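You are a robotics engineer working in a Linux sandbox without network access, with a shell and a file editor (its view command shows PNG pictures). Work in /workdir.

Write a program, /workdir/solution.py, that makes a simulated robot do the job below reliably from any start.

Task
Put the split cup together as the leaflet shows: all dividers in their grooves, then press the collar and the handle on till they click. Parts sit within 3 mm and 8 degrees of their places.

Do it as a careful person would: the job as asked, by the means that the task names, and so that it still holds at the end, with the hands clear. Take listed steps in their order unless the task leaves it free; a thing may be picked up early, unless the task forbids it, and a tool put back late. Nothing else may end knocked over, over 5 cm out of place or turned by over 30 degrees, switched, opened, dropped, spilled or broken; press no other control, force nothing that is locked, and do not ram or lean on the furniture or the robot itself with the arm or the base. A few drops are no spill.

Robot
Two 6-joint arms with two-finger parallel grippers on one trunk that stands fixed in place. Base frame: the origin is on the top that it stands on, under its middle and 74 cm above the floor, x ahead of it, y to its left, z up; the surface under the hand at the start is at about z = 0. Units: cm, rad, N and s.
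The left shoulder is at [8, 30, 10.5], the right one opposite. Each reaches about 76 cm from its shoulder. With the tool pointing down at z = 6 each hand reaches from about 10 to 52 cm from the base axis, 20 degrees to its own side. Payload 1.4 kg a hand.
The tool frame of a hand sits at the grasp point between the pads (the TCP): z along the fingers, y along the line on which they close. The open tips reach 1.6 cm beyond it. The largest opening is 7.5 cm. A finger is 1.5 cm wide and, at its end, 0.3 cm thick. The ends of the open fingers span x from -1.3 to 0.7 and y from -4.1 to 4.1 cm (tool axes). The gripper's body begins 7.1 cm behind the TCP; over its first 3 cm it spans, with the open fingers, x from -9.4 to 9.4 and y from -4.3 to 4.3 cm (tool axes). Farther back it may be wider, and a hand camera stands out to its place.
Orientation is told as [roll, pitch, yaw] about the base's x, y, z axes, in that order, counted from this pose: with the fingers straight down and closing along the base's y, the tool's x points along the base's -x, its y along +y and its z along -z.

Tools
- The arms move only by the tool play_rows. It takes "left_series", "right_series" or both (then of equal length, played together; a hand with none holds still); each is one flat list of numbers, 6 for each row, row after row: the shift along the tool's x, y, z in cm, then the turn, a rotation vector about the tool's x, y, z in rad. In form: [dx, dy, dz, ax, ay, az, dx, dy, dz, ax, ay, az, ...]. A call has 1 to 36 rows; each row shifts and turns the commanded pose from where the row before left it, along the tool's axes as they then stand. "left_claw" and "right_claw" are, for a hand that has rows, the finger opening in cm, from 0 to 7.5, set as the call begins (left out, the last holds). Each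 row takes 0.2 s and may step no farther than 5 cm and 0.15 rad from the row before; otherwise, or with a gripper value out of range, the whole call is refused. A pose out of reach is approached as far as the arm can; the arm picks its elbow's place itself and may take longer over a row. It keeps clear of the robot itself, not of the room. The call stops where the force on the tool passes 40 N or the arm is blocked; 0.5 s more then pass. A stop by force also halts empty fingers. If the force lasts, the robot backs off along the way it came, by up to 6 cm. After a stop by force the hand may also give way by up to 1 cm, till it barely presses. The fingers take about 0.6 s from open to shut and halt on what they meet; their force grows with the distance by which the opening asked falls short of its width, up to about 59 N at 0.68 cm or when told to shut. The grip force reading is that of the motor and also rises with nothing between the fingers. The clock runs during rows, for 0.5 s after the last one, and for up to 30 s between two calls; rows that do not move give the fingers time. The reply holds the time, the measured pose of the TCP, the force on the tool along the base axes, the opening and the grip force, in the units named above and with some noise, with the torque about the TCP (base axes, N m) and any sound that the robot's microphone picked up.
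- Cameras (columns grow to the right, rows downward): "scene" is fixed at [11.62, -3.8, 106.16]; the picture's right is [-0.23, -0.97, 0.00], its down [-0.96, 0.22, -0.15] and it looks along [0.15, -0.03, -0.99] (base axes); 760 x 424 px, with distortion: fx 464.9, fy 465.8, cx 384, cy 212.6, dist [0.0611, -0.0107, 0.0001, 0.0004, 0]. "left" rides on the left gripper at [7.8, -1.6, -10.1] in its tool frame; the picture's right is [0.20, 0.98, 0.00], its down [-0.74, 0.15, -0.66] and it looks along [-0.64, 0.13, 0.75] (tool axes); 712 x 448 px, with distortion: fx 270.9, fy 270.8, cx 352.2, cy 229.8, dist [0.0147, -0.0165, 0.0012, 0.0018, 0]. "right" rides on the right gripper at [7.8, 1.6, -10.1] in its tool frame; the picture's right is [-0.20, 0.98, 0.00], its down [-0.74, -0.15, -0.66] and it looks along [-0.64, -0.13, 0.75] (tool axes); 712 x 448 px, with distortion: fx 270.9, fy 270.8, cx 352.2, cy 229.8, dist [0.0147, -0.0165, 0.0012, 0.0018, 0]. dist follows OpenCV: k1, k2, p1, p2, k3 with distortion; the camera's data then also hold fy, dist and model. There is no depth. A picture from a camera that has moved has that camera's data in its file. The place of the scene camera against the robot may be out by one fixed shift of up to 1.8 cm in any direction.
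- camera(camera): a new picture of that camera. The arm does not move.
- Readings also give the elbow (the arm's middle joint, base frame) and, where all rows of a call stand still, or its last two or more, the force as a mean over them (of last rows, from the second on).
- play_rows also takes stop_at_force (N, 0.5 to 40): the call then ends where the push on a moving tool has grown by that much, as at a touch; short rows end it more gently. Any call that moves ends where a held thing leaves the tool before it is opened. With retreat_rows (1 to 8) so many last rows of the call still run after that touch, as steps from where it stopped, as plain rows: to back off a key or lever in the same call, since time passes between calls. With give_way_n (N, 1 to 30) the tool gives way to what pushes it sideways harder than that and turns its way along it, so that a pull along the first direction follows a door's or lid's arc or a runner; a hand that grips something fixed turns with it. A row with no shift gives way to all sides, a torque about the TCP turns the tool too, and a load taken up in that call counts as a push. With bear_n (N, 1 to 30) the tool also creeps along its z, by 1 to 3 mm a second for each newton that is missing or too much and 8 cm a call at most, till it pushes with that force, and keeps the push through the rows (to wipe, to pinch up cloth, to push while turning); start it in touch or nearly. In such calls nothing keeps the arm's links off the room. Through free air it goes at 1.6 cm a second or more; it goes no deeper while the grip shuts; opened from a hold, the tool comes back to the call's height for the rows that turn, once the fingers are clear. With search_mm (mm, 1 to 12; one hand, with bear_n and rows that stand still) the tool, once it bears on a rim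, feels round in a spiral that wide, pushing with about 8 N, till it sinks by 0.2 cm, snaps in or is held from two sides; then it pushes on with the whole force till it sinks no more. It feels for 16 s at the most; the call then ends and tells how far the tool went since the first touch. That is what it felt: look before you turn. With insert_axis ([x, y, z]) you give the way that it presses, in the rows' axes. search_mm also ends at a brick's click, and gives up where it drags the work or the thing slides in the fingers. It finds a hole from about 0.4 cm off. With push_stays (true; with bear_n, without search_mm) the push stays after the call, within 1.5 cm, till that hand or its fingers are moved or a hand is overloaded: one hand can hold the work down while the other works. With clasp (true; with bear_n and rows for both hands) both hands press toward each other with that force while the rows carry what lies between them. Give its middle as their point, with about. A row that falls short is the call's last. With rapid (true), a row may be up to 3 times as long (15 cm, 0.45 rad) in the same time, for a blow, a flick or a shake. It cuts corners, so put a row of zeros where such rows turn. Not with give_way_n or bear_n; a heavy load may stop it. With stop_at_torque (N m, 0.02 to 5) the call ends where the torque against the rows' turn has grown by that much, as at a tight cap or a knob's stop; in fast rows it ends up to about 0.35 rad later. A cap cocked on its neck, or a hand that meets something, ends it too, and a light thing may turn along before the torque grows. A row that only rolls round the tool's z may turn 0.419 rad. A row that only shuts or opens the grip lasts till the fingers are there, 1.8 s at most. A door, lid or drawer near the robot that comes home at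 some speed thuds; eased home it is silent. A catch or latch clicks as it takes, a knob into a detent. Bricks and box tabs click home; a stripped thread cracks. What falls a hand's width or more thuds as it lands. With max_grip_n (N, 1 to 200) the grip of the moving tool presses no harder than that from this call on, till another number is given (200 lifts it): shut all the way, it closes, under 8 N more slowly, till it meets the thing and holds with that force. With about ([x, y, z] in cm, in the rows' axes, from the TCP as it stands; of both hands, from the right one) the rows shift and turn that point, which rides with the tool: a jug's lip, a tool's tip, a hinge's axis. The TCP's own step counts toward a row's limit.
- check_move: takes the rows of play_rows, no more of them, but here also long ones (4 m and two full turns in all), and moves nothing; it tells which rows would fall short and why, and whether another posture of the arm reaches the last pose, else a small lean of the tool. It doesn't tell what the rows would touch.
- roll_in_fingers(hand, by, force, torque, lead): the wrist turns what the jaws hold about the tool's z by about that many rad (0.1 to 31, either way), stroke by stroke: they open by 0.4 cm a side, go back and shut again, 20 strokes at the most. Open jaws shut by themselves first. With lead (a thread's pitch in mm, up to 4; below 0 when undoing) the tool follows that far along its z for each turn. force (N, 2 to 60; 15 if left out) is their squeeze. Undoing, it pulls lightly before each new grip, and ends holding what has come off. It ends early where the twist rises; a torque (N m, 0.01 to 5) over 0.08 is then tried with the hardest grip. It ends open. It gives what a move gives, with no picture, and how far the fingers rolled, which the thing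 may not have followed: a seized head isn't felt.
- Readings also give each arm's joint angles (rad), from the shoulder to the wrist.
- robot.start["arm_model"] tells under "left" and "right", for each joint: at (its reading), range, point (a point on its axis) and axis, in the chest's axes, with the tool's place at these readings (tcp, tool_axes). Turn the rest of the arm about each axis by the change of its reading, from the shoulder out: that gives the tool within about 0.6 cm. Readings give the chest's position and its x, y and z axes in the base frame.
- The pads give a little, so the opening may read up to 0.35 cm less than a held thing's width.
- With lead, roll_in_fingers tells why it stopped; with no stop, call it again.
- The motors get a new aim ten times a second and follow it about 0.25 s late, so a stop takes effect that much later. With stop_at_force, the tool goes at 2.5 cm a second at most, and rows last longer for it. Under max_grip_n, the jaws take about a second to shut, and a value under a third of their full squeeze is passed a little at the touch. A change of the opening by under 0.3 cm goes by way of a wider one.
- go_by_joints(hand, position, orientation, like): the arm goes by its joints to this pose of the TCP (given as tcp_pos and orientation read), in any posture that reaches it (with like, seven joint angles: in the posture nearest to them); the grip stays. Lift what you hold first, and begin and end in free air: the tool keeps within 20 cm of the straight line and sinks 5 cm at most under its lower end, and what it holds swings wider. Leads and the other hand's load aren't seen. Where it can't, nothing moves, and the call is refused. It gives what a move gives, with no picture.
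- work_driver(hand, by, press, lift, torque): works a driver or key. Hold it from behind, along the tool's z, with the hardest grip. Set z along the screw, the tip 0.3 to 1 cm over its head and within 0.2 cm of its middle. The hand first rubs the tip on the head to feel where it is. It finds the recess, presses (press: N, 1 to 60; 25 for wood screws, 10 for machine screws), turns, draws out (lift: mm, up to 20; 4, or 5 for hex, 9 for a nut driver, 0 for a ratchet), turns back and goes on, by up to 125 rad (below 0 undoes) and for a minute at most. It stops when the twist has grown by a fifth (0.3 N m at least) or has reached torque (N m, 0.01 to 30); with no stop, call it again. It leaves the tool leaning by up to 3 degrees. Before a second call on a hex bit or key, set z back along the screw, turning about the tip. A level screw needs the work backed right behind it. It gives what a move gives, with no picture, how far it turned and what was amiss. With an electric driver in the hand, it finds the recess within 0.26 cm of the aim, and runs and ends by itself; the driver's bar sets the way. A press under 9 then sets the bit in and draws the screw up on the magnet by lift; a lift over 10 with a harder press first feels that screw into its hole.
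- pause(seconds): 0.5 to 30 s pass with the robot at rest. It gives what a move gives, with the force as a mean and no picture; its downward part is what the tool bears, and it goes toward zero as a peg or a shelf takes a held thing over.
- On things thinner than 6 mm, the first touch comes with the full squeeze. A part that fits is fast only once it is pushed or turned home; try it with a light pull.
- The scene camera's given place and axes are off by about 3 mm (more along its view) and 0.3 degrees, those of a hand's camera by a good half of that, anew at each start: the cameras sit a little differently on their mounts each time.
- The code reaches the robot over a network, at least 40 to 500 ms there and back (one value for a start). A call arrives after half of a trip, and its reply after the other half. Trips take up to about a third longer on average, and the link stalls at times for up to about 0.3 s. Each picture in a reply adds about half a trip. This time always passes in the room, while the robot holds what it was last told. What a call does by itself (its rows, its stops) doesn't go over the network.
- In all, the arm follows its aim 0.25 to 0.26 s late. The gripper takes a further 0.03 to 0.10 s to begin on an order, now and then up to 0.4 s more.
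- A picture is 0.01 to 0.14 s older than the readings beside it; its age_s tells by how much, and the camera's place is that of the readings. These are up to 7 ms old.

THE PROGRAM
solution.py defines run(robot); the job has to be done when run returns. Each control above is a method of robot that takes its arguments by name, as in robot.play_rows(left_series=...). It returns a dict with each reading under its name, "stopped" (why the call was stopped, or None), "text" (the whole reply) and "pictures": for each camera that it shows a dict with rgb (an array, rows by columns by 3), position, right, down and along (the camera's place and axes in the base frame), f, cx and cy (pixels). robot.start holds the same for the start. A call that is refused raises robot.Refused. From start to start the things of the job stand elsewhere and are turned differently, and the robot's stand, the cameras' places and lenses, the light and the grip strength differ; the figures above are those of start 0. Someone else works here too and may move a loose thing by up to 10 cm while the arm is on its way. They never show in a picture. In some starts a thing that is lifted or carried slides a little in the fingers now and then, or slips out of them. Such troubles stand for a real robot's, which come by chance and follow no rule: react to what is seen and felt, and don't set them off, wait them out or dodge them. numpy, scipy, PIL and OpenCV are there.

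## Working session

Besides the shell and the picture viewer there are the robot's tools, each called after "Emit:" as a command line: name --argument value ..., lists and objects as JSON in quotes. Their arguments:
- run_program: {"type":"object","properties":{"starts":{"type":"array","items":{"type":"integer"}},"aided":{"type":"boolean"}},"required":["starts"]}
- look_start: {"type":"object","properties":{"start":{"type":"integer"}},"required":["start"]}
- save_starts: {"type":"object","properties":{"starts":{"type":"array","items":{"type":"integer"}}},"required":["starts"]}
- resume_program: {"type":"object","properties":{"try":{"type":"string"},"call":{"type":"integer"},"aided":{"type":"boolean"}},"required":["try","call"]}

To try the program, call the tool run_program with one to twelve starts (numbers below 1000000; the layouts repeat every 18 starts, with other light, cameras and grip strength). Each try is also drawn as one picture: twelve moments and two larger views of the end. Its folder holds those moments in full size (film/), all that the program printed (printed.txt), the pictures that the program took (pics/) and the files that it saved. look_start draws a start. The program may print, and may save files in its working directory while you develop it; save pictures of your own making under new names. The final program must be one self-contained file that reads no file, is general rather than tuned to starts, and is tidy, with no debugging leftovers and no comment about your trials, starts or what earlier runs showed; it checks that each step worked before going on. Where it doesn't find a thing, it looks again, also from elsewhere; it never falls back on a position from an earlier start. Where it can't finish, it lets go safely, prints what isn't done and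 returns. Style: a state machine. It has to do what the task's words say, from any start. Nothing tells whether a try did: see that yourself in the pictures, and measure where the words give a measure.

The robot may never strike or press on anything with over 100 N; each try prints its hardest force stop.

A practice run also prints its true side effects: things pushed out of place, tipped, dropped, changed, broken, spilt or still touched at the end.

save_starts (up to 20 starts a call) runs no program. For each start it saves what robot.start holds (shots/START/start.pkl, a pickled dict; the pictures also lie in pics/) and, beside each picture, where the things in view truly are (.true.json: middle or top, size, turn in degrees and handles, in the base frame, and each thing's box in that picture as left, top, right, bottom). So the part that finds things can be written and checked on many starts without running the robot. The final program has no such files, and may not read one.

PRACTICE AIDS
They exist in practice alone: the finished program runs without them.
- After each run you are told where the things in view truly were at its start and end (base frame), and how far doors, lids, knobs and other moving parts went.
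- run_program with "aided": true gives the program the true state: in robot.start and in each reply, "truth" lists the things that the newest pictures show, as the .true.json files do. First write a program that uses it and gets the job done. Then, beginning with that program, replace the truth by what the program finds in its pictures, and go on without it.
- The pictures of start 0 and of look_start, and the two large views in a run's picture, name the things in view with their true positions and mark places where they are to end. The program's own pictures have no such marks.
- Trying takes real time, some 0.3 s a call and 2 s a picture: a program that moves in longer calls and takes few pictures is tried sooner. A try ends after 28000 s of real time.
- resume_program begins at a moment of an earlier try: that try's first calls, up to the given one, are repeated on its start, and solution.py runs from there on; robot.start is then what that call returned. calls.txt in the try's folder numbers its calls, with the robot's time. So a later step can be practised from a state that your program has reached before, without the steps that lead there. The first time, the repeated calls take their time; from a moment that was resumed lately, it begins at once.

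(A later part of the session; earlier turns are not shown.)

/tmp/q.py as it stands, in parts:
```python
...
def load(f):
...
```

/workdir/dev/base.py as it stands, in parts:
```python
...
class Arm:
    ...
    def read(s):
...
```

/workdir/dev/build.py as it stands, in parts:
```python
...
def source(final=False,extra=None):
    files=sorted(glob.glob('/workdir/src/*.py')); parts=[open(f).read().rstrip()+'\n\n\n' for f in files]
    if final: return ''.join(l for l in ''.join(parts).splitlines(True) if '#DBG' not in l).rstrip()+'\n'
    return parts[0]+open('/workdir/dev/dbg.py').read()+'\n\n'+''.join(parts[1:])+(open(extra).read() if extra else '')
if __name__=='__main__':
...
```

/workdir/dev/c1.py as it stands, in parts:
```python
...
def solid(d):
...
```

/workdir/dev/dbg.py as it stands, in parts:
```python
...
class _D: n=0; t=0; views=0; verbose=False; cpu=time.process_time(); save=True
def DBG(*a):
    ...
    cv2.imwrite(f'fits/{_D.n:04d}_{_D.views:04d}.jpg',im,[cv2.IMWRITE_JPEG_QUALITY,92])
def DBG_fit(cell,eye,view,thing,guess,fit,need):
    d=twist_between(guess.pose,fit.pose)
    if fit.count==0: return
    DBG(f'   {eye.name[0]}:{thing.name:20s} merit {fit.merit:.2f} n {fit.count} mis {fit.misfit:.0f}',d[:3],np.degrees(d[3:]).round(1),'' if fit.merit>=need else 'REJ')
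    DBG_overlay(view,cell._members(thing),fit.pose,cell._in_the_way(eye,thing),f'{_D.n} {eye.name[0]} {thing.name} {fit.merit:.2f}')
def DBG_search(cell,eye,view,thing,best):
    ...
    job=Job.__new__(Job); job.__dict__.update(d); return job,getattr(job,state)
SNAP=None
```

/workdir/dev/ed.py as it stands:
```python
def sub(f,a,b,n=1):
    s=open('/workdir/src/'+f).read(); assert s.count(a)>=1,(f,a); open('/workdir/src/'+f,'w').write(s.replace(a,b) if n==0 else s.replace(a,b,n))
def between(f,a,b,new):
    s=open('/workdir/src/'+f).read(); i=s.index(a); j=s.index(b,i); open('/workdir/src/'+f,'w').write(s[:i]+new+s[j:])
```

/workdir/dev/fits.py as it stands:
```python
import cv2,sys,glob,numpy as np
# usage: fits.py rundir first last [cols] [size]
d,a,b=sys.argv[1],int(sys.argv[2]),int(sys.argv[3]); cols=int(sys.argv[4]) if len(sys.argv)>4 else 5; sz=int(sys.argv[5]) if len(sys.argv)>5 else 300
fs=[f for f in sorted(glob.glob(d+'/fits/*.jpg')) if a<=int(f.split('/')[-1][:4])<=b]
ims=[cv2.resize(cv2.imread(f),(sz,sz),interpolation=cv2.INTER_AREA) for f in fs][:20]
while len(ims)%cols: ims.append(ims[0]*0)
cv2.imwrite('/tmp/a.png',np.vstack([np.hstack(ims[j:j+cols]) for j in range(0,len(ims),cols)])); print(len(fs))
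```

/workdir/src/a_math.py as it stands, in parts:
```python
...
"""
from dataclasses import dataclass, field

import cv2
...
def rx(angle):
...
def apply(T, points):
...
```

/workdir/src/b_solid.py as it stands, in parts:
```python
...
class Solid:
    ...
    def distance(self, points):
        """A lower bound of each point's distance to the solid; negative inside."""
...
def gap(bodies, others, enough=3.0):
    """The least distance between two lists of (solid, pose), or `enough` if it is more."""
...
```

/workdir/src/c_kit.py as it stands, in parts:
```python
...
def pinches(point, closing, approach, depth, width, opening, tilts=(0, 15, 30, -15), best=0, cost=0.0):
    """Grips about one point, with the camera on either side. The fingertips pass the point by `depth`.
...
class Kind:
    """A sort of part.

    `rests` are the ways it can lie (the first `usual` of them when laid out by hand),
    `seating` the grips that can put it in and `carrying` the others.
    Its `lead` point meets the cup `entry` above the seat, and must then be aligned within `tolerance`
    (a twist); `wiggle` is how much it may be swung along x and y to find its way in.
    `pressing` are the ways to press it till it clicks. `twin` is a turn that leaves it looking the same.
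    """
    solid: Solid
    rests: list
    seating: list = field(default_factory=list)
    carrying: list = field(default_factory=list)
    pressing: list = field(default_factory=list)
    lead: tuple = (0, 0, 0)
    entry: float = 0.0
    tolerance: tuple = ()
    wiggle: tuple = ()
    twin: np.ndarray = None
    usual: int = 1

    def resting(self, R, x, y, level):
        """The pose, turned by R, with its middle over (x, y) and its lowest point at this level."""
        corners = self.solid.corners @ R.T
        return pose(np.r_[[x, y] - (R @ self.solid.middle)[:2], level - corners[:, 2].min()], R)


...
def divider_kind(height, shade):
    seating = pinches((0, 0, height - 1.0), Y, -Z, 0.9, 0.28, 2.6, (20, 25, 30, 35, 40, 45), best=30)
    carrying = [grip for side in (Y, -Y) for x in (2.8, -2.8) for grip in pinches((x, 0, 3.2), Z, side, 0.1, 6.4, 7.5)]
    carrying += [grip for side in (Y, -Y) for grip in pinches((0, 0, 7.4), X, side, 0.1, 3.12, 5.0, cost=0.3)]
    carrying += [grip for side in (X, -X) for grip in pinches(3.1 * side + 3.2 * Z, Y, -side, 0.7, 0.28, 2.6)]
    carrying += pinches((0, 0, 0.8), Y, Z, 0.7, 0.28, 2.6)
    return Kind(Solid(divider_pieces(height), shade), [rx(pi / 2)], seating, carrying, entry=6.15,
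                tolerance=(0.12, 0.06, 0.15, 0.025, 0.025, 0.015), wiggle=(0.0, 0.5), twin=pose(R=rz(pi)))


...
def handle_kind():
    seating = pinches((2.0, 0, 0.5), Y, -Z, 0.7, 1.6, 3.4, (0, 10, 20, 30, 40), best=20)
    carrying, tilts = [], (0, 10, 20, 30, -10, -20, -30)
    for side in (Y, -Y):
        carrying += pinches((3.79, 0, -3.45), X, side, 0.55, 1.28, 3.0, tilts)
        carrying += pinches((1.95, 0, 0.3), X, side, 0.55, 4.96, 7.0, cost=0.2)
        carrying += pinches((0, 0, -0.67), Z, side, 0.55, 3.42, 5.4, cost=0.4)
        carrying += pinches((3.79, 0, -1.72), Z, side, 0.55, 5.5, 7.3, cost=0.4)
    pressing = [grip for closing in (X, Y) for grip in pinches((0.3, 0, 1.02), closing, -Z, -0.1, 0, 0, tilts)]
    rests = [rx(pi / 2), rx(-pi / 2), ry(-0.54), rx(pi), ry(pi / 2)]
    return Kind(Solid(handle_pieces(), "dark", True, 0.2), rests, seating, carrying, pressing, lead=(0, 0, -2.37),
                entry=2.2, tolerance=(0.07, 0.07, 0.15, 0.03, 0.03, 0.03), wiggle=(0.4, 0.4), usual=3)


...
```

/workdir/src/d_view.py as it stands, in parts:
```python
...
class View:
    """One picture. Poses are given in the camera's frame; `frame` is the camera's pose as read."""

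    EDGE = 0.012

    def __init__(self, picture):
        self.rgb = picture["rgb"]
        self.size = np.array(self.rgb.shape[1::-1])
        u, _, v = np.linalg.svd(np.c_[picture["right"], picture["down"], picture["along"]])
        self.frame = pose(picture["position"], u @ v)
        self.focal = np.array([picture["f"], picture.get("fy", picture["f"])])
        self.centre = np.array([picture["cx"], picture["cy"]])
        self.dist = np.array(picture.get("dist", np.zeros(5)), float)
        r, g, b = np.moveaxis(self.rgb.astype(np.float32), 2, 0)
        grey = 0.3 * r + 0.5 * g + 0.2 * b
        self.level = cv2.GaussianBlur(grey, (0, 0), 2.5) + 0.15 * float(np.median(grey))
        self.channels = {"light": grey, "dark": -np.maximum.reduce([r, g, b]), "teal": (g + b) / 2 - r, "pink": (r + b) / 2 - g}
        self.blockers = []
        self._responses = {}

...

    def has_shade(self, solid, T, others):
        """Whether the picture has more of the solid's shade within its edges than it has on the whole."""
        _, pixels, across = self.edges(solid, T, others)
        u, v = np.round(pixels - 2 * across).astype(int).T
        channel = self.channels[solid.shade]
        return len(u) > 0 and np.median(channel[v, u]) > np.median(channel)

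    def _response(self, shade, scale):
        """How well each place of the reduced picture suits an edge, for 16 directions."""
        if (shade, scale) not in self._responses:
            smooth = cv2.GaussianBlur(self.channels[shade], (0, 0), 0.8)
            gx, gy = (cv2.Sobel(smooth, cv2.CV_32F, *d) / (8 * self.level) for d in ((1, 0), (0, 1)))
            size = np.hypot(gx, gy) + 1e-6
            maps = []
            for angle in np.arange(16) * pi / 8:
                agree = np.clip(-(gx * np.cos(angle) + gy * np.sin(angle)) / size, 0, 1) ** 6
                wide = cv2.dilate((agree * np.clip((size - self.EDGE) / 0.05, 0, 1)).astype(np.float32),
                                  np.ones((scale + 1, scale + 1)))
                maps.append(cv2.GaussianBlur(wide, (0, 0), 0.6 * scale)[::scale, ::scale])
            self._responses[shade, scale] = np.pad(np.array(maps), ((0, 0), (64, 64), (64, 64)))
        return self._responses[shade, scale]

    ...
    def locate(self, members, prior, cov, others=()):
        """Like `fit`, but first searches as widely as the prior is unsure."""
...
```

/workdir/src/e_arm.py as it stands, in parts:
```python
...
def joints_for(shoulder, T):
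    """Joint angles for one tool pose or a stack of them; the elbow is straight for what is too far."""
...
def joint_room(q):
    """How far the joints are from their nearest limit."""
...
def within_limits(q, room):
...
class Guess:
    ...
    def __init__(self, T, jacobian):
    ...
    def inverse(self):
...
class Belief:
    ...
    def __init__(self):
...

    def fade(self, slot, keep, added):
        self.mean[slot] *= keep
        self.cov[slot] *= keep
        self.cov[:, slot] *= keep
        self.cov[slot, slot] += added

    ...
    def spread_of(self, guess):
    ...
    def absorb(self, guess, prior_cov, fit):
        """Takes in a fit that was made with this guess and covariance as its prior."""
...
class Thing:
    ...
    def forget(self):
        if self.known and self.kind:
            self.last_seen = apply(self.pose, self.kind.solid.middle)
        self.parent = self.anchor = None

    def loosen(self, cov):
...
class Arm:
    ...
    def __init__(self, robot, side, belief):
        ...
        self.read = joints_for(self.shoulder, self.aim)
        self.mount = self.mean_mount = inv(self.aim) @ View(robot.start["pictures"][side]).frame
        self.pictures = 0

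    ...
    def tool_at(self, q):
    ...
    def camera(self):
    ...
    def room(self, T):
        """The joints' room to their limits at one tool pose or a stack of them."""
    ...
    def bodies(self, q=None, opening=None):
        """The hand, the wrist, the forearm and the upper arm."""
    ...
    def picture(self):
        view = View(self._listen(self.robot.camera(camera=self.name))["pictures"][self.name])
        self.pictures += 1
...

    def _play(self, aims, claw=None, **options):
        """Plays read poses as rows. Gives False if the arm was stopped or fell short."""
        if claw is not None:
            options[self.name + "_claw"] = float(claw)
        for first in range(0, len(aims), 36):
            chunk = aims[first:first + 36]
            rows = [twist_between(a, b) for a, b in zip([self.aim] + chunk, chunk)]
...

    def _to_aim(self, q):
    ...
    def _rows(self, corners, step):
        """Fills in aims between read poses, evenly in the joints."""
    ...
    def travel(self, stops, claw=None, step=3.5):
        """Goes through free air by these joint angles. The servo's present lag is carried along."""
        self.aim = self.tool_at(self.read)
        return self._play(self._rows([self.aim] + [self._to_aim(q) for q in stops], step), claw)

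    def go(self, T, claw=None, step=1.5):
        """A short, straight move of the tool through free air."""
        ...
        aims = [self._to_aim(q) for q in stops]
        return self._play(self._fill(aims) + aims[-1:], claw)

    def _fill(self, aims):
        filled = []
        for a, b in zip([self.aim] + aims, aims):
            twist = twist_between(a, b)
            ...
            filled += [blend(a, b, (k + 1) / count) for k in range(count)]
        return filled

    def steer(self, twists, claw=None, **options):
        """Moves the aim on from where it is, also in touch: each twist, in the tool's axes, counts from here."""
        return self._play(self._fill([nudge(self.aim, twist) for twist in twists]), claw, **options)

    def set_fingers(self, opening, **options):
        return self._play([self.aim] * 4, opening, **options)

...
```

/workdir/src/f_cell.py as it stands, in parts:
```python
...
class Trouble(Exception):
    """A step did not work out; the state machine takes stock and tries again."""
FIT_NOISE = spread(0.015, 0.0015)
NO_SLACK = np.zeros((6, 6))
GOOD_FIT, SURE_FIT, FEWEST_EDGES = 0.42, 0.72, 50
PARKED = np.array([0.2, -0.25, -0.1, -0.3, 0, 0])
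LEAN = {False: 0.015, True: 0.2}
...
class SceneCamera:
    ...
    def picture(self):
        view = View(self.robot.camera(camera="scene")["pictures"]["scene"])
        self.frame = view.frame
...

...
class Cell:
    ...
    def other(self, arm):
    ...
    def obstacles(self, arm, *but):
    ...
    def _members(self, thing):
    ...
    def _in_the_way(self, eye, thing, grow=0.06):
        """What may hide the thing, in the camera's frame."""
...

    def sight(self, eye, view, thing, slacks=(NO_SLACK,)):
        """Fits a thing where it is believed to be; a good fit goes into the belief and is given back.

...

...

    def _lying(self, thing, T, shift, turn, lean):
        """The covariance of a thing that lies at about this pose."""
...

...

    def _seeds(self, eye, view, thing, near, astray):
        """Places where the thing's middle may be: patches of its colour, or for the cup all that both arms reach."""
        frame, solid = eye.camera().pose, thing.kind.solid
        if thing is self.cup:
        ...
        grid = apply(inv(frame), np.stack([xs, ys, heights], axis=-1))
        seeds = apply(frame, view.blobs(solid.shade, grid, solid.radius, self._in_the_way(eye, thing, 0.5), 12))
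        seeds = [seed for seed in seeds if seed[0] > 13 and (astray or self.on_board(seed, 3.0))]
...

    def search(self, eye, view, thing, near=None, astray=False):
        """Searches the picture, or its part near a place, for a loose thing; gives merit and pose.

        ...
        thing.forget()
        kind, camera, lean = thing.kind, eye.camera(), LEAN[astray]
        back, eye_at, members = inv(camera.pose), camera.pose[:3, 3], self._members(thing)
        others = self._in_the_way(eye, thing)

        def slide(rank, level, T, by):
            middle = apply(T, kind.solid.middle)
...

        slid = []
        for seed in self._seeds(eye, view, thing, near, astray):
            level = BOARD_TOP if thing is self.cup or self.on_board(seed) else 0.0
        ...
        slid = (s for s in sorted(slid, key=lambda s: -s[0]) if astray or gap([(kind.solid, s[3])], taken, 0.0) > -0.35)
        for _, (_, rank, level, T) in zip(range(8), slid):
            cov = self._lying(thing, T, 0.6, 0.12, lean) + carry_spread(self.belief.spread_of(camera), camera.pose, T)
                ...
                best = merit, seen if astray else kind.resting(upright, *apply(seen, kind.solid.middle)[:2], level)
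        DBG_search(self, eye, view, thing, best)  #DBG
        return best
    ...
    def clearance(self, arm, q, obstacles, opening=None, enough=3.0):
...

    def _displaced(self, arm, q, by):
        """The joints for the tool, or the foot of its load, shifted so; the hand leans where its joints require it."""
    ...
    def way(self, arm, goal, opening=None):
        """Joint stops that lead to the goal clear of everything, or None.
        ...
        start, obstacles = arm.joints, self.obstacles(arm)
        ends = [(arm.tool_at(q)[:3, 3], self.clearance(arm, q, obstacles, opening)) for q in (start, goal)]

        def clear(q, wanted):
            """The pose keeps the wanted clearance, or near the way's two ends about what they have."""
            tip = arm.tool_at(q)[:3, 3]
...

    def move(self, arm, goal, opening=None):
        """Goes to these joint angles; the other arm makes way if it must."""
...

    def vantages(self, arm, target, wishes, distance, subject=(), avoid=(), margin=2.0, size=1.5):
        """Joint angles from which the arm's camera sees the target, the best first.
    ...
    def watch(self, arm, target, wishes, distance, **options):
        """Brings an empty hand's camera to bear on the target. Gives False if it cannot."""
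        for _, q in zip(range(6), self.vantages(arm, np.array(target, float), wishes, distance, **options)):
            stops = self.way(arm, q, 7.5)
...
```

```bash
cd /workdir/dev; cat > tr.py <<'EOF'
import pickle,sys,numpy as np
# truth changes of loose parts while no hand holds them, and in-hand changes
for r in sys.argv[1:]:
    s,log=pickle.load(open(f'/workdir/runs/{r}/calls.pkl','rb')); last={}
    for i,(n,k,rep) in enumerate(log):
        for t in rep.get('truth') or []:
            if t['name'] in('spout collar','cup handle','split cup leaflet','split cup'):
                c=np.array(t['centre']); p=last.get(t['name'])
                if p is not None and np.linalg.norm(c-p[0])>0.6 and (c[2]<3.7 and p[0][2]<3.7 or t['name'].startswith('split')): print(r,t['name'],p[1],'->',i+1,p[0],c,t.get('yaw'),t.get('tilt'))
                last[t['name']]=c,i+1
EOF
python3 tr.py 011_start{36,37,39,41} 012_start{40,42,43,44,45,46,47,48}; W=200 ./lg 012_start44 316 345 | cut -c1-200 | head -30
```

```text
011_start37 spout collar 21 -> 22 [ 29.8 -24.7   2.7] [ 28.  -30.3   2.7] 136.0 0
012_start40 spout collar 263 -> 264 [ 29.6 -28.    3.4] [ 29.7 -27.9   2.8] -163.0 1
012_start42 spout collar 246 -> 247 [ 40.2 -31.6   2.7] [ 38.6 -26.7   2.7] 24.0 0
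012_start42 cup handle 339 -> 340 [40.6 -6.9  2.6] [41.4 -6.6  2.6] -68.0 89
012_start42 cup handle 340 -> 341 [41.4 -6.6  2.6] [41.2 -7.3  2.7] -69.0 87
012_start42 cup handle 342 -> 343 [41.2 -7.3  2.7] [42.4  3.2  3.1] -66.0 94
012_start42 cup handle 344 -> 345 [42.4  3.3  3.1] [42.4  3.9  3.1] -64.0 94
012_start43 cup handle 27 -> 28 [41.1  1.8  2.6] [40.7 -0.5  2.6] 146.0 90
012_start43 cup handle 28 -> 29 [40.7 -0.5  2.6] [40.1 -4.6  2.6] 151.0 90
012_start44 spout collar 264 -> 265 [ 34.1 -34.    3.4] [ 34.2 -34.    2.8] -103.0 1
012_start44 cup handle 310 -> 311 [ 27.7 -26.4   2.6] [ 27.7 -26.4   3.5] 144.0 89
012_start44 cup handle 316 -> 317 [ 29.2 -28.2   3.5] [ 29.4 -28.1   2.7] 175.0 91
012_start46 cup handle 240 -> 241 [47.9  6.9  2.7] [47.7  7.   3.4] 164.0 89
012_start47 cup handle 278 -> 279 [45.6 -2.5  2.6] [39.5 -0.4  2.6] -27.0 90
[317] set down [-.26 -.23 .1 . . -.] right lag [-.32 -.07 -.25] F [-.6, .3, 1.7] open 1.3 grip 60.3
[320] STATE make_plan handle
[320] no plan
[320] TROUBLE no grip takes the handle to its seat
[320] STATE recover handle
[322] STATE find handle
[324] search right:handle .64 (([30.94, -27.57, 2.57]), 177, ([., 1., .]))
[326] search right:handle .67 (([30.84, -27.58, 2.57]), 176, ([., 1., .]))
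[326] [('collar', ([30.5 , -6.08, 8.63])), ('handle', ([30.84, -27.59, 2.55]))]
[326] STATE make_plan handle
[326] PLAN right w1.28 at[3.8 1. -3.7] z[-. -. -1.] x[.1 1. -.] room0.40 c0.1 | seat left w1.6 at[1.6 . 1.6] z[. -.5 -.9] x[-. .9 -.5] room0.17 c1.2 | meet [26. -3. 23.] | spot None
[326] STATE pick handle
[335] grasped [-.04 -. -.09 -. -. -.] right lag [-.09 -.08 .08] F [-1.9, .26, -.14] open 1.3 grip 59.9
[336] lifted right lag [-.2 -. .11] F [1.5, -1.7, -.7] open 1.3 grip 59.9
[337] STATE hand_over handle
```

```bash
cd /workdir/dev; W=200 ./lg 012_start47 276 514 | grep -v STATE | grep 'PLAN\|engaged\|pushed\|TROUBLE\|helper\|search\|snap\|arrived' | sed 's/sd \[.*inhand/ih/' | cut -c1-170
```

```text
[277] PLAN left w4.96 at[2. 1.1 -.3] z[-.1 -.3 -1.] x[-.3 -.9 .3] room0.11 c0.9 | seat right w1.6 at[2.4 . 1.6] z[-. .5 -.9] x[-. -.9 -.5] room0.35 c0.5 | meet [23. 5. 18
[280] TROUBLE the handle is no longer where it was
[285] search right:handle .53 (([39.78, -.36, 2.57]), -25, ([., 1., .]))
[287] search right:handle .40 (([39.68, -2.12, 3.59]), -135, ([.51, . , .86]))
[289] search right:handle .32 (([39.61, -.76, 2.57]), -27, ([., 1., .]))
[291] search scene:handle .57 (([39.63, -.62, 2.57]), -23, ([., 1., .]))
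[293] search right:handle .61 (([39.67, -.21, 2.57]), -27, ([., 1., .]))
[295] search right:handle .33 (([39.53, -.3 , 2.57]), -27, ([., 1., .]))
[297] search right:handle .46 (([39.71, -.36, 2.57]), -27, ([., 1., .]))
[297] PLAN left w1.28 at[3.8 1. -3.7] z[-. -. -1.] x[-.5 -.9 .] room0.16 c0.4 | seat right w1.6 at[2.4 . 1.6] z[-. .5 -.9] x[-. -.9 -.5] room0.35 c0.5 | meet [23. 12. 13.
[337] helper [26.14 1.84 17.88] [.47 -.52 -.71] 27.00754098252189
[339] arrived h=3.80 [-.06 -.07 -.1] [.5 3.1 .2] ih [.46 -.06 -.43 -.7 -.4 -.28]
[347] pushed 0 [-.11 -.04 -.27] right lag [.03 -.09 -.14] F [.1, -.1, .8] open 1.53 grip 51.9
[349] engaged h=2.20 [-.04 -.05 -.29] [-.2 -.3 -.3] ih [.46 -.07 -.41 -.42 -.28 -.04]
[357] pushed 0 [-.09 .04 -.25] right lag [-.05 -.02 -.26] F [.1, .3, 1.1] open 1.53 grip 52.0
[359] engaged h=2.20 [-.06 -. -.29] [.1 .1 -.2] ih [.46 -.08 -.4 -.24 -.2 .24]
[367] pushed 1 [-.36 .23 -.38] right lag [-.18 -.28 -.22] F [-5.2, .7, -2.3] open 1.53 grip 52.0
[369] engaged h=2.20 [-.36 .14 -.41] [.6 .7 .4] ih [.45 -.09 -.4 -.14 -.2 .48]
[385] pushed 0 [-.1 .07 -.27] right lag [-.06 -.04 -.26] F [.4, -.9, .1] open 1.53 grip 51.9
[387] engaged h=2.20 [-.05 .05 -.3] [.3 .2 -.1] ih [.46 -.09 -.4 -.13 -.17 .63]
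[404] pushed 1.3 [-.3 .08 -.36] right lag [-.07 -.21 -.17] F [-1.0, .3, -.3] open 1.53 grip 52.0
[406] engaged h=2.20 [-.3 .05 -.38] [.5 .4 -.3] ih [.45 -.1 -.38 -.14 -.12 .73]
[417] pushed 1 [-.1 .16 -.31] right lag [-.04 -.07 -.23] F [-2.9, -.5, -.6] open 1.53 grip 52.1
[419] engaged h=2.20 [-.13 .05 -.31] [.5 .6 -.2] ih [.45 -.1 -.38 -.16 -.12 .75]
[427] pushed 0 [-.05 .16 -.32] right lag [-.11 -.03 -.26] F [.1, .4, 3.3] open 1.53 grip 52.3
[429] engaged h=2.20 [.01 .13 -.34] [.3 -.1 .] ih [.45 -.1 -.37 -.16 -.07 .76]
[439] pushed 1.3 [-.3 .02 -.4] right lag [.04 -.25 -.15] F [-2.6, .0, -.8] open 1.53 grip 52.2
[441] engaged h=2.20 [-.31 -.06 -.39] [.8 .6 .1] ih [.44 -.1 -.36 -.17 -.06 .78]
[445] TROUBLE the handle does not go in
[450] PLAN right w1.6 at[1.8 -.1 1.5] z[-. .5 -.9] x[. -.9 -.5] room0.33 c0.0 | seat right w1.6 at[1.8 -.1 1.5] z[-. .5 -.9] x[. -.9 -.5] room0.35 c0.6 | meet None | spot
[452] helper [26.1 1.62 18.09] [.47 -.52 -.72] 27.131138121651237
[454] arrived h=3.80 [.15 .16 -.04] [. -.4 -.2] ih [.44 -.11 -.36 -.2 -.07 .76]
[462] pushed 0 [-.05 .12 -.33] right lag [-.07 -.01 -.2] F [1.9, 1.2, 1.3] open 1.53 grip 52.0
[464] engaged h=2.20 [-.01 .08 -.34] [.4 .1 .] ih [.44 -.11 -.35 -.2 . .75]
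[473] pushed 0 [-.16 .21 -.35] right lag [-.16 -.12 -.24] F [2.0, -.3, 2.3] open 1.53 grip 52.2
[475] engaged h=2.20 [-.12 .18 -.34] [.4 .1 .1] ih [.44 -.11 -.35 -.22 .05 .76]
[483] pushed 1 [-.34 .09 -.45] right lag [-.09 -.29 .01] F [-5.4, -1.9, -1.7] open 1.53 grip 52.1
[485] engaged h=2.20 [-.38 -.03 -.47] [-.1 .2 .3] ih [.44 -.11 -.34 -.23 .04 .78]
[498] PLAN right w0 at[.3 .2 2.7] z[. . -1.] x[-1. . -.] room0.26 c0.6 | seat None | meet None | spot None
[509] !! right None ['heard: snap']
```

```bash
cd /workdir/dev; W=200 ./lg 012_start47 344 361 all| cut -c1-170; python3 - <<'EOF'
import pickle
s,log=pickle.load(open('/workdir/runs/012_start47/calls.pkl','rb'))
for i in list(range(338,372))+list(range(482,514)):
    n,k,r=log[i]
    t=[(x['centre'],x.get('yaw'),x.get('tilt')) for x in r.get('truth') or [] if x['name'] in('cup handle','split cup')]
    if n=='camera' and k['camera']=='left': print(i+1,t)
EOF
python3 fits.py ../runs/012_start47 345 360 5 300
```

```text
[345] r:cup merit .69 n 223 mis 0 [.01 .03 .01] [. -. -.] 
[345] r:handle merit .69 n 76 mis 0 [-. .01 -.] [. -. -.2] 
[346] l:cup merit .75 n 526 mis 0 [-. . .] [-. . .] 
[346] l:handle merit .09 n 65 mis 0 [. . .] [. . -.] REJ
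[346] lined h=2.55 [-.01 -.06 -.16] [-.2 -.4 -.2] sd [.08 .04 .08] [.4 .5 .6] inhand [.46 -.07 -.41 -.47 -.32 -.11]
[346] STATE engage handle
[347] pushed 0 [-.11 -.04 -.27] right lag [.03 -.09 -.14] F [.1, -.1, .8] open 1.53 grip 51.9
[348] r:cup merit .67 n 203 mis 0 [-.02 -.01 .01] [. -. -.] 
[348] r:handle merit .70 n 72 mis 0 [-. .01 -.] [. -. -.1] 
[349] l:cup merit .74 n 526 mis 0 [-. . .] [. . .] 
[349] l:handle merit .17 n 55 mis 0 [.01 . .01] [. .1 -.] REJ
[349] engaged h=2.20 [-.04 -.05 -.29] [-.2 -.3 -.3] sd [.08 .05 .08] [.4 .5 .6] inhand [.46 -.07 -.41 -.42 -.28 -.04]
[349] STATE lower handle
[350] lowered [-.15 .08 1.88] right lag [-.07 -.13 -.76] F [1.2, .0, 8.4] open 1.53 grip 52.4
[350] blocked
[350] STATE draw_back handle
[352] r:cup merit .65 n 236 mis 0 [.02 .05 .01] [.1 -. -.1] 
[352] r:handle merit .69 n 75 mis 0 [. .01 -.] [. -. -.1] 
[353] l:cup merit .75 n 525 mis 1 [-.01 .01 -.] [-. -. .] 
[353] l:handle merit .09 n 64 mis 0 [. . .] [. . -.] REJ
[353] STATE align handle
[355] r:cup merit .62 n 240 mis 2 [.04 .05 -.02] [-. -. -.1] 
[355] r:handle merit .71 n 74 mis 0 [-. .01 -.] [. -. -.1] 
[356] l:cup merit .74 n 525 mis 0 [-.01 .01 .] [-. -. .] 
[356] l:handle merit .08 n 65 mis 0 [.01 . .01] [. . -.] REJ
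[356] lined h=2.55 [-.04 -.07 -.02] [-.2 .1 -.2] sd [.07 .04 .08] [.3 .5 .6] inhand [.46 -.08 -.41 -.27 -.25 .18]
[356] STATE engage handle
[357] pushed 0 [-.09 .04 -.25] right lag [-.05 -.02 -.26] F [.1, .3, 1.1] open 1.53 grip 52.0
[358] r:cup merit .62 n 220 mis 0 [.01 . -.01] [. -. -.] 
[358] r:handle merit .71 n 71 mis 0 [-. .01 -.01] [-. -. -.1] 
[359] l:cup merit .75 n 524 mis 0 [-. .01 -.] [-. -. .] 
[359] l:handle merit .15 n 55 mis 0 [.01 . .01] [. . -.] REJ
[359] engaged h=2.20 [-.06 -. -.29] [.1 .1 -.2] sd [.08 .04 .08] [.3 .5 .6] inhand [.46 -.08 -.4 -.24 -.2 .24]
[359] STATE lower handle
[360] lowered [-.16 .05 1.9] right lag [-.04 -.13 -.78] F [.2, -.2, 5.9] open 1.53 grip 52.0
[360] blocked
[360] STATE draw_back handle
339 [([29.4, -10.9, 9.1], -90.0, 4), ([29.5, -4.1, 5.3], -90.0, 0)]
342 [([29.6, -11.0, 8.7], -91.0, 2), ([29.5, -4.1, 5.3], -90.0, 0)]
346 [([29.4, -10.9, 8.0], -91.0, 1), ([29.5, -4.1, 5.3], -90.0, 0)]
349 [([29.4, -10.9, 7.5], -91.0, 1), ([29.5, -4.1, 5.3], -90.0, 0)]
353 [([29.3, -10.9, 8.1], -90.0, 1), ([29.5, -4.1, 5.3], -90.0, 0)]
356 [([29.4, -10.9, 8.1], -90.0, 1), ([29.5, -4.1, 5.3], -90.0, 0)]
359 [([29.4, -10.9, 7.5], -90.0, 1), ([29.5, -4.1, 5.3], -90.0, 0)]
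363 [([29.4, -10.9, 8.2], -90.0, 1), ([29.5, -4.1, 5.3], -90.0, 0)]
366 [([29.4, -10.9, 8.2], -90.0, 1), ([29.5, -4.1, 5.3], -90.0, 0)]
369 [([29.6, -10.6, 7.4], -89.0, 2), ([29.5, -4.1, 5.3], -90.0, 0)]
485 [([29.5, -10.6, 7.4], -89.0, 2), ([29.5, -4.1, 5.3], -90.0, 0)]
493 [([29.6, -10.7, 5.3], -89.0, 4), ([29.6, -4.3, 5.5], -90.0, 4)]
497 [([29.6, -10.4, 5.5], -89.0, 0), ([29.6, -4.1, 5.3], -90.0, 0)]
512 [([29.6, -10.4, 5.4], -90.0, 0), ([29.6, -4.1, 5.3], -90.0, 0)]
20
```

View /tmp/a.png

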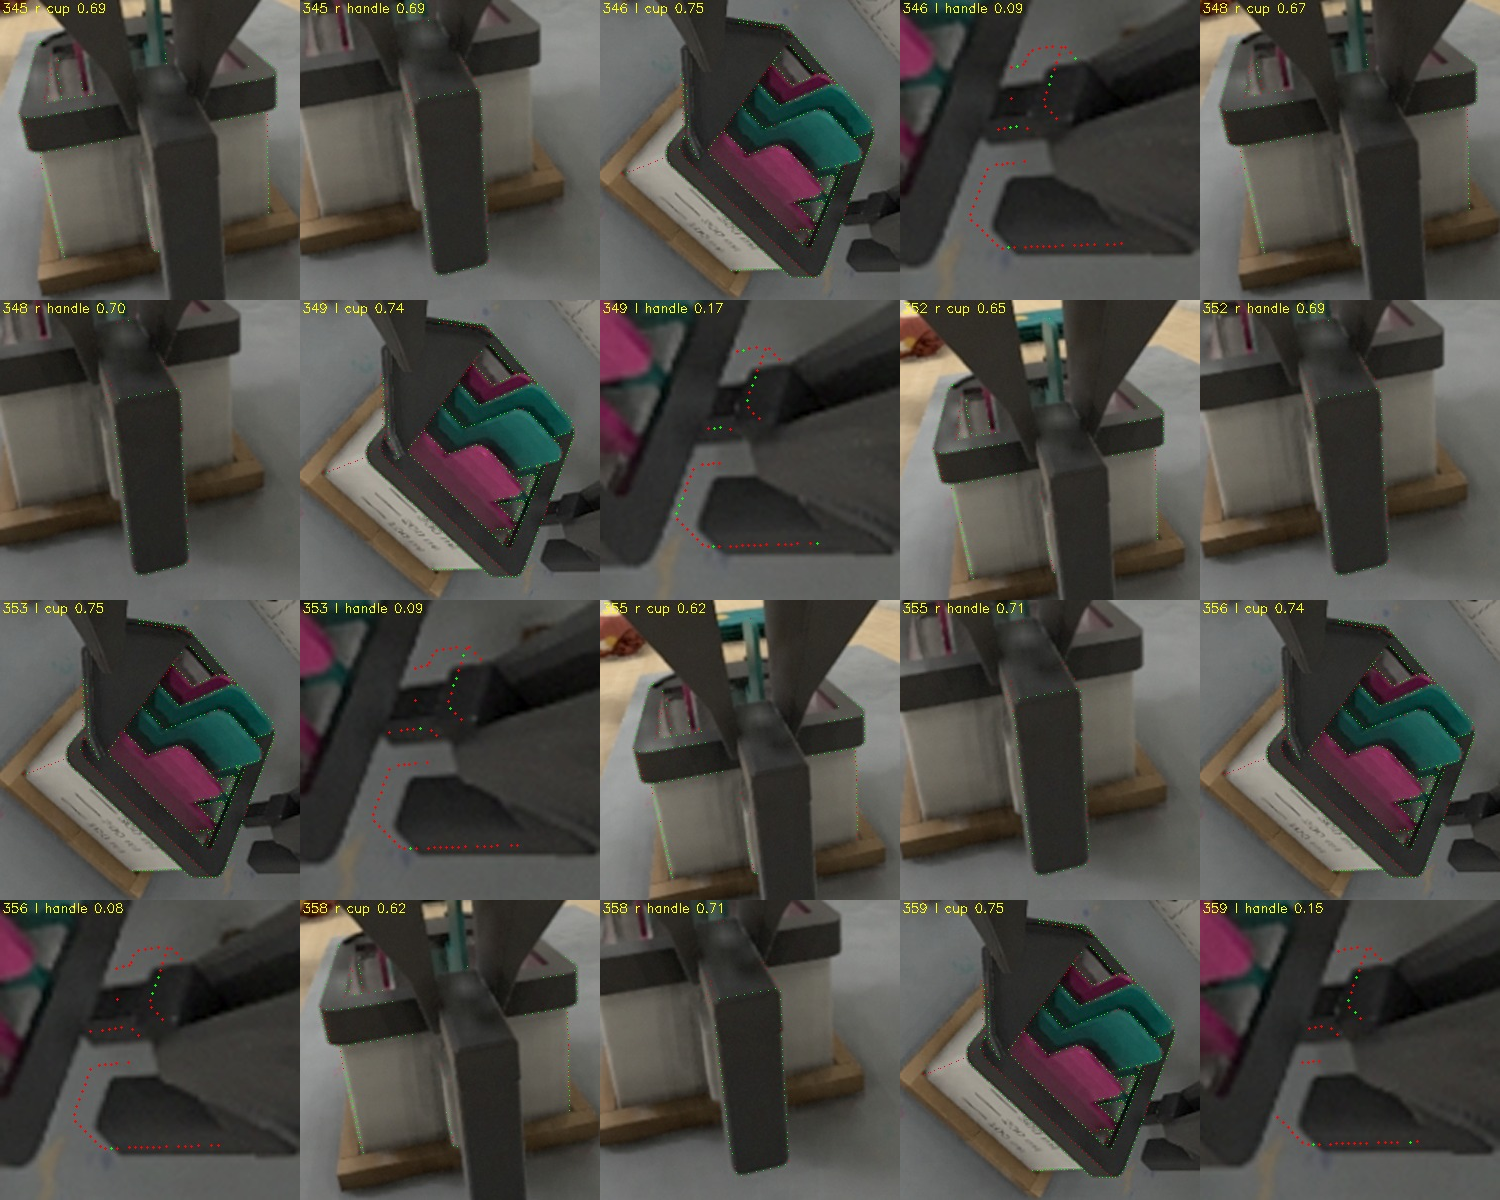

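```bash
cd /workdir/dev; W=200 ./lg 012_start44 300 320 all | grep -v ':cup merit' | cut -c1-200; for r in ../runs/01[012]*; do grep -A3 'STATE bring handle' $r/log.txt | grep helper | sed "s/  */ /g; s/.*helper/$(basename $r)/" | cut -c1-70 | head -1; grep 'PLAN.*seat [a-z]* w1.6' $r/log.txt | tail -1 | sed 's/.*| seat//; s/room.*//; s/  */ /g'; done; W=200 ./lg 012_start42 327 350 | cut -c1-150 | grep -v STATE
```

```text
[302] r:handle merit .69 n 94 mis 2 [-.34 -.33 .31] [-.5 -.7 -3.2] 
[305] r:handle merit .61 n 81 mis 1 [.07 .08 .17] [-.3 .1 .1] 
[310] grasped [.05 . .37 -. . .] right lag [.45 -.33 -.37] F [2.28, 2.46, 14.81] open 1.31 grip 59.9
[311] lifted right lag [.04 .05 1.67] F [-.7, .2, -1.0] open 1.31 grip 60.3
[312] r:handle merit .68 n 38 mis 3 [-.11 .29 .07] [-.5 -.4 -.8] 
[312] STATE set_down handle
[314] r:handle merit .66 n 39 mis 0 [-. .02 -.01] [.1 .1 -.] 
[317] set down [-.26 -.23 .1 . . -.] right lag [-.32 -.07 -.25] F [-.6, .3, 1.7] open 1.3 grip 60.3
[320] r:handle merit .74 n 69 mis 1 [.08 -.2 -.12] [.9 -.3 -.9] 
[320] STATE make_plan handle
[320] no plan
[320] TROUBLE no grip takes the handle to its seat
[320] STATE recover handle
010_start20 [ 17.47 -12.68 16.32] [ 0.76 0.33 -0.56] 28.72774297233136
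 left w1.6 at[2.1 0. 1.5] z[-0. -0.2 -1. ] x[-0. 1. -0.2] 
011_start36 [ 17.64 -18.8 18.61] [ 0.83 0.23 -0.52] 28.632207014172483
 left w1.6 at[1.6 0. 1.6] z[ 0. -0.5 -0.9] x[-0. 0.9 -0.5] 
011_start37 [23.24 -1.86 15.48] [ 0.64 -0.52 -0.56] 26.8477636572475
 right w1.6 at[2.1 0. 1.6] z[-0. 0.3 -0.9] x[ 0. -0.9 -0.3] 
011_start39 [24.32 2.42 19.5 ] [ 0.6 -0.49 -0.63] 26.78724354681459
 right w1.6 at[2.4 0. 1.6] z[-0. 0.5 -0.9] x[ 0. -0.9 -0.5] 
011_start41 [ 17.71 -19.06 18.39] [ 0.84 0.23 -0.5 ] 28.68250590510142
 left w1.6 at[1.6 0. 1.6] z[-0. -0.5 -0.9] x[-0. 0.9 -0.5] 
012_start40 [22.65 -8.07 19.65] [ 0.59 -0.49 -0.64] 26.964977907628462
 right w1.6 at[2.6 0. 1.6] z[ 0. 0.6 -0.8] x[-0. -0.8 -0.6] 
 right w1.6 at[2.1 0. 1.5] z[ 0. -0.2 -1. ] x[-0. 1. -0.2] 
012_start43 [ 16.16 -16.17 17.58] [ 0.88 0.14 -0.46] 27.52883652008702
 right w1.6 at[2.1 0. 1.6] z[-0. 0.3 -0.9] x[-0. -0.9 -0.3] 
012_start44 [ 18.9 -18.5 18.58] [ 0.83 0.23 -0.5 ] 28.884933324103432
 left w1.6 at[1.6 0. 1.6] z[ 0. -0.5 -0.9] x[-0. 0.9 -0.5] 
012_start46 [25.76 6.91 18.14] [ 0.45 -0.52 -0.72] 27.08896339607338
 right w1.6 at[2.4 0. 1.6] z[-0. 0.5 -0.9] x[-0. -0.9 -0.5] 
012_start47 [26.14 1.84 17.88] [ 0.47 -0.52 -0.71] 27.00754098252189
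 right w1.6 at[ 1.8 -0.1 1.5] z[-0. 0.5 -0.9] x[ 0. -0.9 -0.5] 
012_start48 [22.99 8.16 15. ] [ 0.65 -0.52 -0.55] 26.667603237656127
 right w1.6 at[2.1 0. 1.6] z[-0. 0.3 -0.9] x[ 0. -0.9 -0.3] 
[327] checked h=0.00 [-. -.01 .01] [.2 .1 .1] sd [.03 .02 .03] [.3 .3 .3] inhand 
[327] [([29.5, -11.6, 8.7], -90.0, 0)]
[327] PLAN right w5.5 at[4.3 1.1 -1.7] z[-.1 .2 -1.] x[-.4 .9 .3] room0.22 c0.9 | seat None | meet None | spot [40. 6. 3.]
[340] grasped [-.55 . .79 . -.02 .] right lag [-.58 -.52 -.74] F [-3.79, -1.79, 9.11] open 5.46 grip 50.4
[341] lifted right lag [.26 .53 2.14] F [-2.6, -.9, 2.9] open 5.46 grip 49.8
[346] set down [-.08 .38 .15 -. -. -.01] right lag [.13 .01 -.84] F [3.4, .2, 4.0] open 5.45 grip 49.6
[350] PLAN left w4.96 at[2. 1.2 .4] z[.1 .1 -1.] x[-.9 -.4 -.2] room0.17 c1.1 | seat right w1.6 at[2.1 . 1.6] z[-. .3 -.9] x[. -.9 -.3] room0.35 c0.5 
```

```bash
cd /workdir/dev; cp -r ../src src_012; cat > /tmp/e.py <<'EOF'
import sys,re; sys.path.insert(0,'/workdir/dev')
from ed import *
# ---- view
sub('d_view.py','''    """One picture. Poses are given in the camera's frame; `frame` is the camera's pose as read."""''','''    """One picture, taken by `eye`. Poses are given in the camera's frame; `frame` is the camera's pose as read."""''')
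sub('d_view.py','''    def __init__(self, picture):
        self.rgb = picture["rgb"]''','''    def __init__(self, picture, eye):
        self.rgb, self.eye = picture["rgb"], eye''')
between('d_view.py','    def has_shade(','    def _response(','''    def has_shade(self, solid, T, others):
        """Whether the picture has more of the solid's shade within its edges than it has on the whole."""
        _, pixels, across = self.edges(solid, T, others)
        u, v = np.round(pixels - 2 * across).astype(int).T
        channel, margin = self.channels[solid.shade], 0.2 * (solid.shade in ("teal", "pink"))
        return len(u) > 0 and np.median(channel[v, u] - margin * self.level[v, u]) > np.median(channel)

''')
# ---- arm
sub('e_arm.py','''    def fade(self, slot''','''    def save(self):
        return self.mean.copy(), self.cov.copy()

    def restore(self, saved):
        self.mean[:], self.cov[:] = saved

    def fade(self, slot''')
sub('e_arm.py','View(robot.start["pictures"][side]).frame','View(robot.start["pictures"][side], self).frame')
sub('e_arm.py','["pictures"][self.name])','["pictures"][self.name], self)')
sub('e_arm.py','''        if self.known and self.kind:
            self.last_seen = apply(self.pose, self.kind.solid.middle)
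''','''        if self.known:
            self.last_seen = self.pose
''')
sub('e_arm.py','''        if claw is not None:
            options[self.name + "_claw"] = float(claw)
''','''        if claw is not None:
            options[self.name + "_claw"] = float(claw)
        aims = [self._reachable(aim) for aim in aims]
''')
sub('e_arm.py','''    def _play(self, aims''','''    def _reachable(self, aim):
        q = joints_for(self.shoulder, aim)
        return aim if joint_room(q) > 0.015 else self.tool_at(within_limits(q, 0.015))

    def _play(self, aims''')
sub('e_arm.py','''        return self._play(self._rows([self.aim] + [self._to_aim(q) for q in stops], step), claw)''',
'''        corners = [self._reachable(self.aim)] + [self._to_aim(q) for q in stops]
        return self._play(corners[:1] + self._rows(corners, step), claw)''')
sub('e_arm.py','''        filled = []
        for a, b in zip([self.aim] + aims, aims):''','''        filled, aims = [], [self._reachable(aim) for aim in [self.aim] + aims]
        for a, b in zip(aims, aims[1:]):''')
sub('e_arm.py','''        aims = [self._reachable(aim) for aim in aims]
        for first''','''        for first''')
sub('e_arm.py','''        return filled
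''','''        return filled if aims[0] is self.aim else aims[:1] + filled
''')
sub('e_arm.py','''self._play(self._fill(aims) + aims[-1:], claw)''','''self._play(self._fill(aims + aims[-1:]), claw)''')
sub('e_arm.py','''self._play([self.aim] * 4, opening, **options)''','''self._play(self._fill([self.aim] * 4), opening)''')
sub('e_arm.py','def set_fingers(self, opening, **options):','def set_fingers(self, opening):')
sub('e_arm.py','def steer(self, twists, claw=None, **options):','def steer(self, twists):')
sub('e_arm.py','for twist in twists]), claw, **options)','for twist in twists]))')
sub('e_arm.py','def go(self, T, claw=None, step=1.5):','def go(self, T, step=1.5):')
sub('e_arm.py','self._fill(aims + aims[-1:]), claw)','self._fill(aims + aims[-1:]))')
sub('e_arm.py','def _play(self, aims, claw=None, **options):','def _play(self, aims, claw=None):')
sub('e_arm.py','''        if claw is not None:
            options[self.name + "_claw"] = float(claw)
''','''        options = {} if claw is None else {self.name + "_claw": float(claw)}
''')
# ---- cell
sub('f_cell.py','["pictures"]["scene"])','["pictures"]["scene"], self)')
between('f_cell.py','    def sight(self, eye','    def _lying(','''    def _fit(self, thing, view):
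        """Fits a thing where it is believed to be; a good fit goes into the belief."""
        guess = view.eye.camera().inverse() @ thing.guess()
        cov, ray = self.belief.spread_of(guess) + FIT_NOISE, inv(guess.pose)[:3, 3] - thing.kind.solid.middle
        cov[:3, :3] += np.outer(ray, ray) * thing.kind.depth_doubt ** 2
        fit = view.locate(self._members(thing), guess.pose, cov, self._in_the_way(view.eye, thing))
        DBG_fit(self, view.eye, view, thing, guess, fit, GOOD_FIT)  #DBG
        good = fit.merit >= GOOD_FIT and (thing is not self.cup or fit.count >= FEWEST_EDGES)
        if good:
            self.belief.absorb(guess, cov, fit)
        return good, fit.merit, fit.count

    def sight(self, thing, *views, slacks=(NO_SLACK,)):
        """Measures a thing in pictures from which nothing has moved since; False if it is not seen in any.

        `slacks` are ever wider covariances by which it may have moved. A wider one is taken only
        if all the pictures together fit clearly better with it.
        """
        before, best = self.belief.save(), (-np.inf, False, None)
        for rank, slack in enumerate(slacks):
            for order in [views, views[::-1]][:len(views) if rank else 1]:
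                self.belief.restore(before)
                thing.loosen(slack)
                DBG_hold()  #DBG
                good, merits, counts = zip(*(self._fit(thing, view) for view in order))
                edges = sum(counts) + 1
                score = np.dot(merits, counts) / edges - rank * (0.03 + 2 / edges)
                DBG_release(score > best[0] and (any(good) or not rank), rank, score)  #DBG
                if score > best[0] and (any(good) or not rank):
                    best = score, any(good), self.belief.save()
            if best[0] > SURE_FIT:
                break
        DBG_flush()  #DBG
        self.belief.restore(best[2] if best[1] else before)
        return best[1]

    def look(self, eye, *things):
        """One picture; gives those of the things that were seen where they are believed to be."""
        view = eye.picture()
        return [thing for thing in things if thing.known and self.sight(thing, view)]

''')
sub('f_cell.py','def _seeds(self, eye, view, thing, near, astray):','def _seeds(self, thing, view, near, astray):')
sub('f_cell.py','frame, solid = eye.camera().pose, thing.kind.solid','frame, solid = view.eye.camera().pose, thing.kind.solid')
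sub('f_cell.py','self._in_the_way(eye, thing, 0.5), 12)','self._in_the_way(view.eye, thing, 0.5), 12)')
sub('f_cell.py','def search(self, eye, view, thing, near=None, astray=False):','def search(self, thing, view, near=None, astray=False):')
sub('f_cell.py','thing.kind, eye.camera(), LEAN[astray]','thing.kind, view.eye.camera(), LEAN[astray]')
sub('f_cell.py','''        others = self._in_the_way(eye, thing)

        def slide''','''        others = self._in_the_way(view.eye, thing)

        def slide''')
sub('f_cell.py','self._seeds(eye, view, thing, near, astray)','self._seeds(thing, view, near, astray)')
sub('f_cell.py','DBG_search(self, eye, view','DBG_search(self, view.eye, view')
sub('f_cell.py','''        ends = [(arm.tool_at(q)[:3, 3], self.clearance(arm, q, obstacles, opening)) for q in (start, goal)]
''','''        ends = [(arm.tool_at(q)[:3, 3], self.clearance(arm, q, obstacles, opening)) for q in (start, goal)]
        if ends[1][1] < 0 or arm.room(arm.tool_at(goal)) < 0:
            return None
''')
between('f_cell.py','    def move(self, arm, goal','    def vantages(','''    def reach(self, arm, goal, opening=None):
        """Goes to these joint angles, anew from where the arm falls short. Gives False if there is no way."""
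        for _ in range(3):
            stops = self.way(arm, goal, opening)
            if stops is None or arm.travel(stops, opening):
                return stops is not None
            if arm.reply["stopped"]:
                raise Trouble(f"the {arm.name} arm was stopped on its way")
        return False

    def move(self, arm, goal, opening=None):
        """Goes to these joint angles; the other arm makes way if it must."""
        if not (self.reach(arm, goal, opening) or (self.park(self.other(arm)) and self.reach(arm, goal, opening))):
            raise Trouble(f"the {arm.name} arm found no free way")

    def park(self, arm):
        """Takes an empty hand up and aside; True if it has gone there."""
        goal = PARKED * [np.sign(arm.shoulder[1]), 1, 1, 1, 1, 1]
        return not arm.load and norm(goal - arm.joints) > 0.2 and self.reach(arm, goal)

    def has_room(self, arm, T):
        """Whether the arm reaches this tool pose, and all of it behind the fingers fits there."""
        bulk = arm.bodies(joints_for(arm.shoulder, T))[2:]
        return arm.room(T) > 0 and gap(bulk, self.obstacles(arm), 0.0) > -0.25

''')
between('f_cell.py','        for _, q in zip(range(6), self.vantages(','\n\n\n','''        vantages = self.vantages(arm, np.array(target, float), wishes, distance, **options)
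        return any(self.reach(arm, q, 7.5) for q in islice(vantages, 6))''') if '\n\n\n' in open('/workdir/src/f_cell.py').read().split('zip(range(6), self.vantages(')[1] else None
sub('f_cell.py','_displaced','displaced',0)
sub('a_math.py','from dataclasses import dataclass, field\n','from dataclasses import dataclass, field, replace\nfrom itertools import islice\n')
sub('f_cell.py','for _, (_, rank, level, T) in zip(range(8), slid):','for _, rank, level, T in islice(slid, 8):')
# ---- kit
sub('c_kit.py','''`twin` is a turn that leaves it looking the same.
''','''`twin` is a turn that leaves it looking the same.
    `depth_doubt` is the share by which one picture may misjudge its distance.
''')
sub('c_kit.py','    usual: int = 1\n','    usual: int = 1\n    depth_doubt: float = 0.004\n')
sub('c_kit.py','wiggle=(0.4, 0.4), usual=3)','wiggle=(0.4, 0.4), usual=3, depth_doubt=0.03)')
sub('c_kit.py','''    seating = pinches((0, 0, height - 1.0), Y, -Z, 0.9, 0.28, 2.6, (20, 25, 30, 35, 40, 45), best=30)
''','''    seating = [grip for z in (8.0, 9.0) if z < height - 0.5
               for grip in pinches((0, 0, z), Y, -Z, 0.9, 0.28, 2.6, (15, 20, 25, 30, 35, 40, 45), best=30)]
''')
sub('c_kit.py','[rx(pi / 2)], seating','[rx(pi / 2), rx(0)], seating')
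EOF
python3 /tmp/e.py; tail -12 ../src/f_cell.py; cat >> dbg.py <<'EOF'
def DBG_hold(): _D.cur=[]
def DBG_release(best,rank,score):
    if best: _D.keep=(_D.cur,rank,score)
    _D.cur=None
def DBG_flush():
    cur,rank,score=_D.keep
    for a in cur: _DBG_fit(*a,f'rank{rank} {score:.2f}' if rank else '')
EOF
python3 - <<'EOF'
s=open('/workdir/dev/dbg.py').read()
s=s.replace('''def DBG_fit(cell,eye,view,thing,guess,fit,need):
''','''def DBG_fit(*a): _D.cur.append(a)
def _DBG_fit(cell,eye,view,thing,guess,fit,need,note):
''').replace("'' if fit.merit>=need else 'REJ')","note,'' if fit.merit>=need else 'REJ')").replace('SNAP=None\n','')+'SNAP=None\n'
open('/workdir/dev/dbg.py','w').write(s)
EOF
```

```text
        outline = np.vstack([apply(T, solid.corners) for solid, T in arm.hand(HERE, 7.5)[2:]] + [(0, 0, 1.6)])
        outlines = outline @ poses[:, :3, :3].transpose(0, 2, 1) + poses[:, None, :3, 3]
        for k in np.flatnonzero((np.mean(hidden, axis=0) < 0.3) & clear_of(outlines, obstacles, margin))[:300]:
            if self.clearance(arm, joints[k], obstacles, 7.5, margin) >= margin:
                yield joints[k]

    def watch(self, arm, target, wishes, distance, **options):
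        """Brings an empty hand's camera to bear on the target. Gives False if it cannot."""
        vantages = self.vantages(arm, np.array(target, float), wishes, distance, **options)
        return any(self.reach(arm, q, 7.5) for q in islice(vantages, 6))
```

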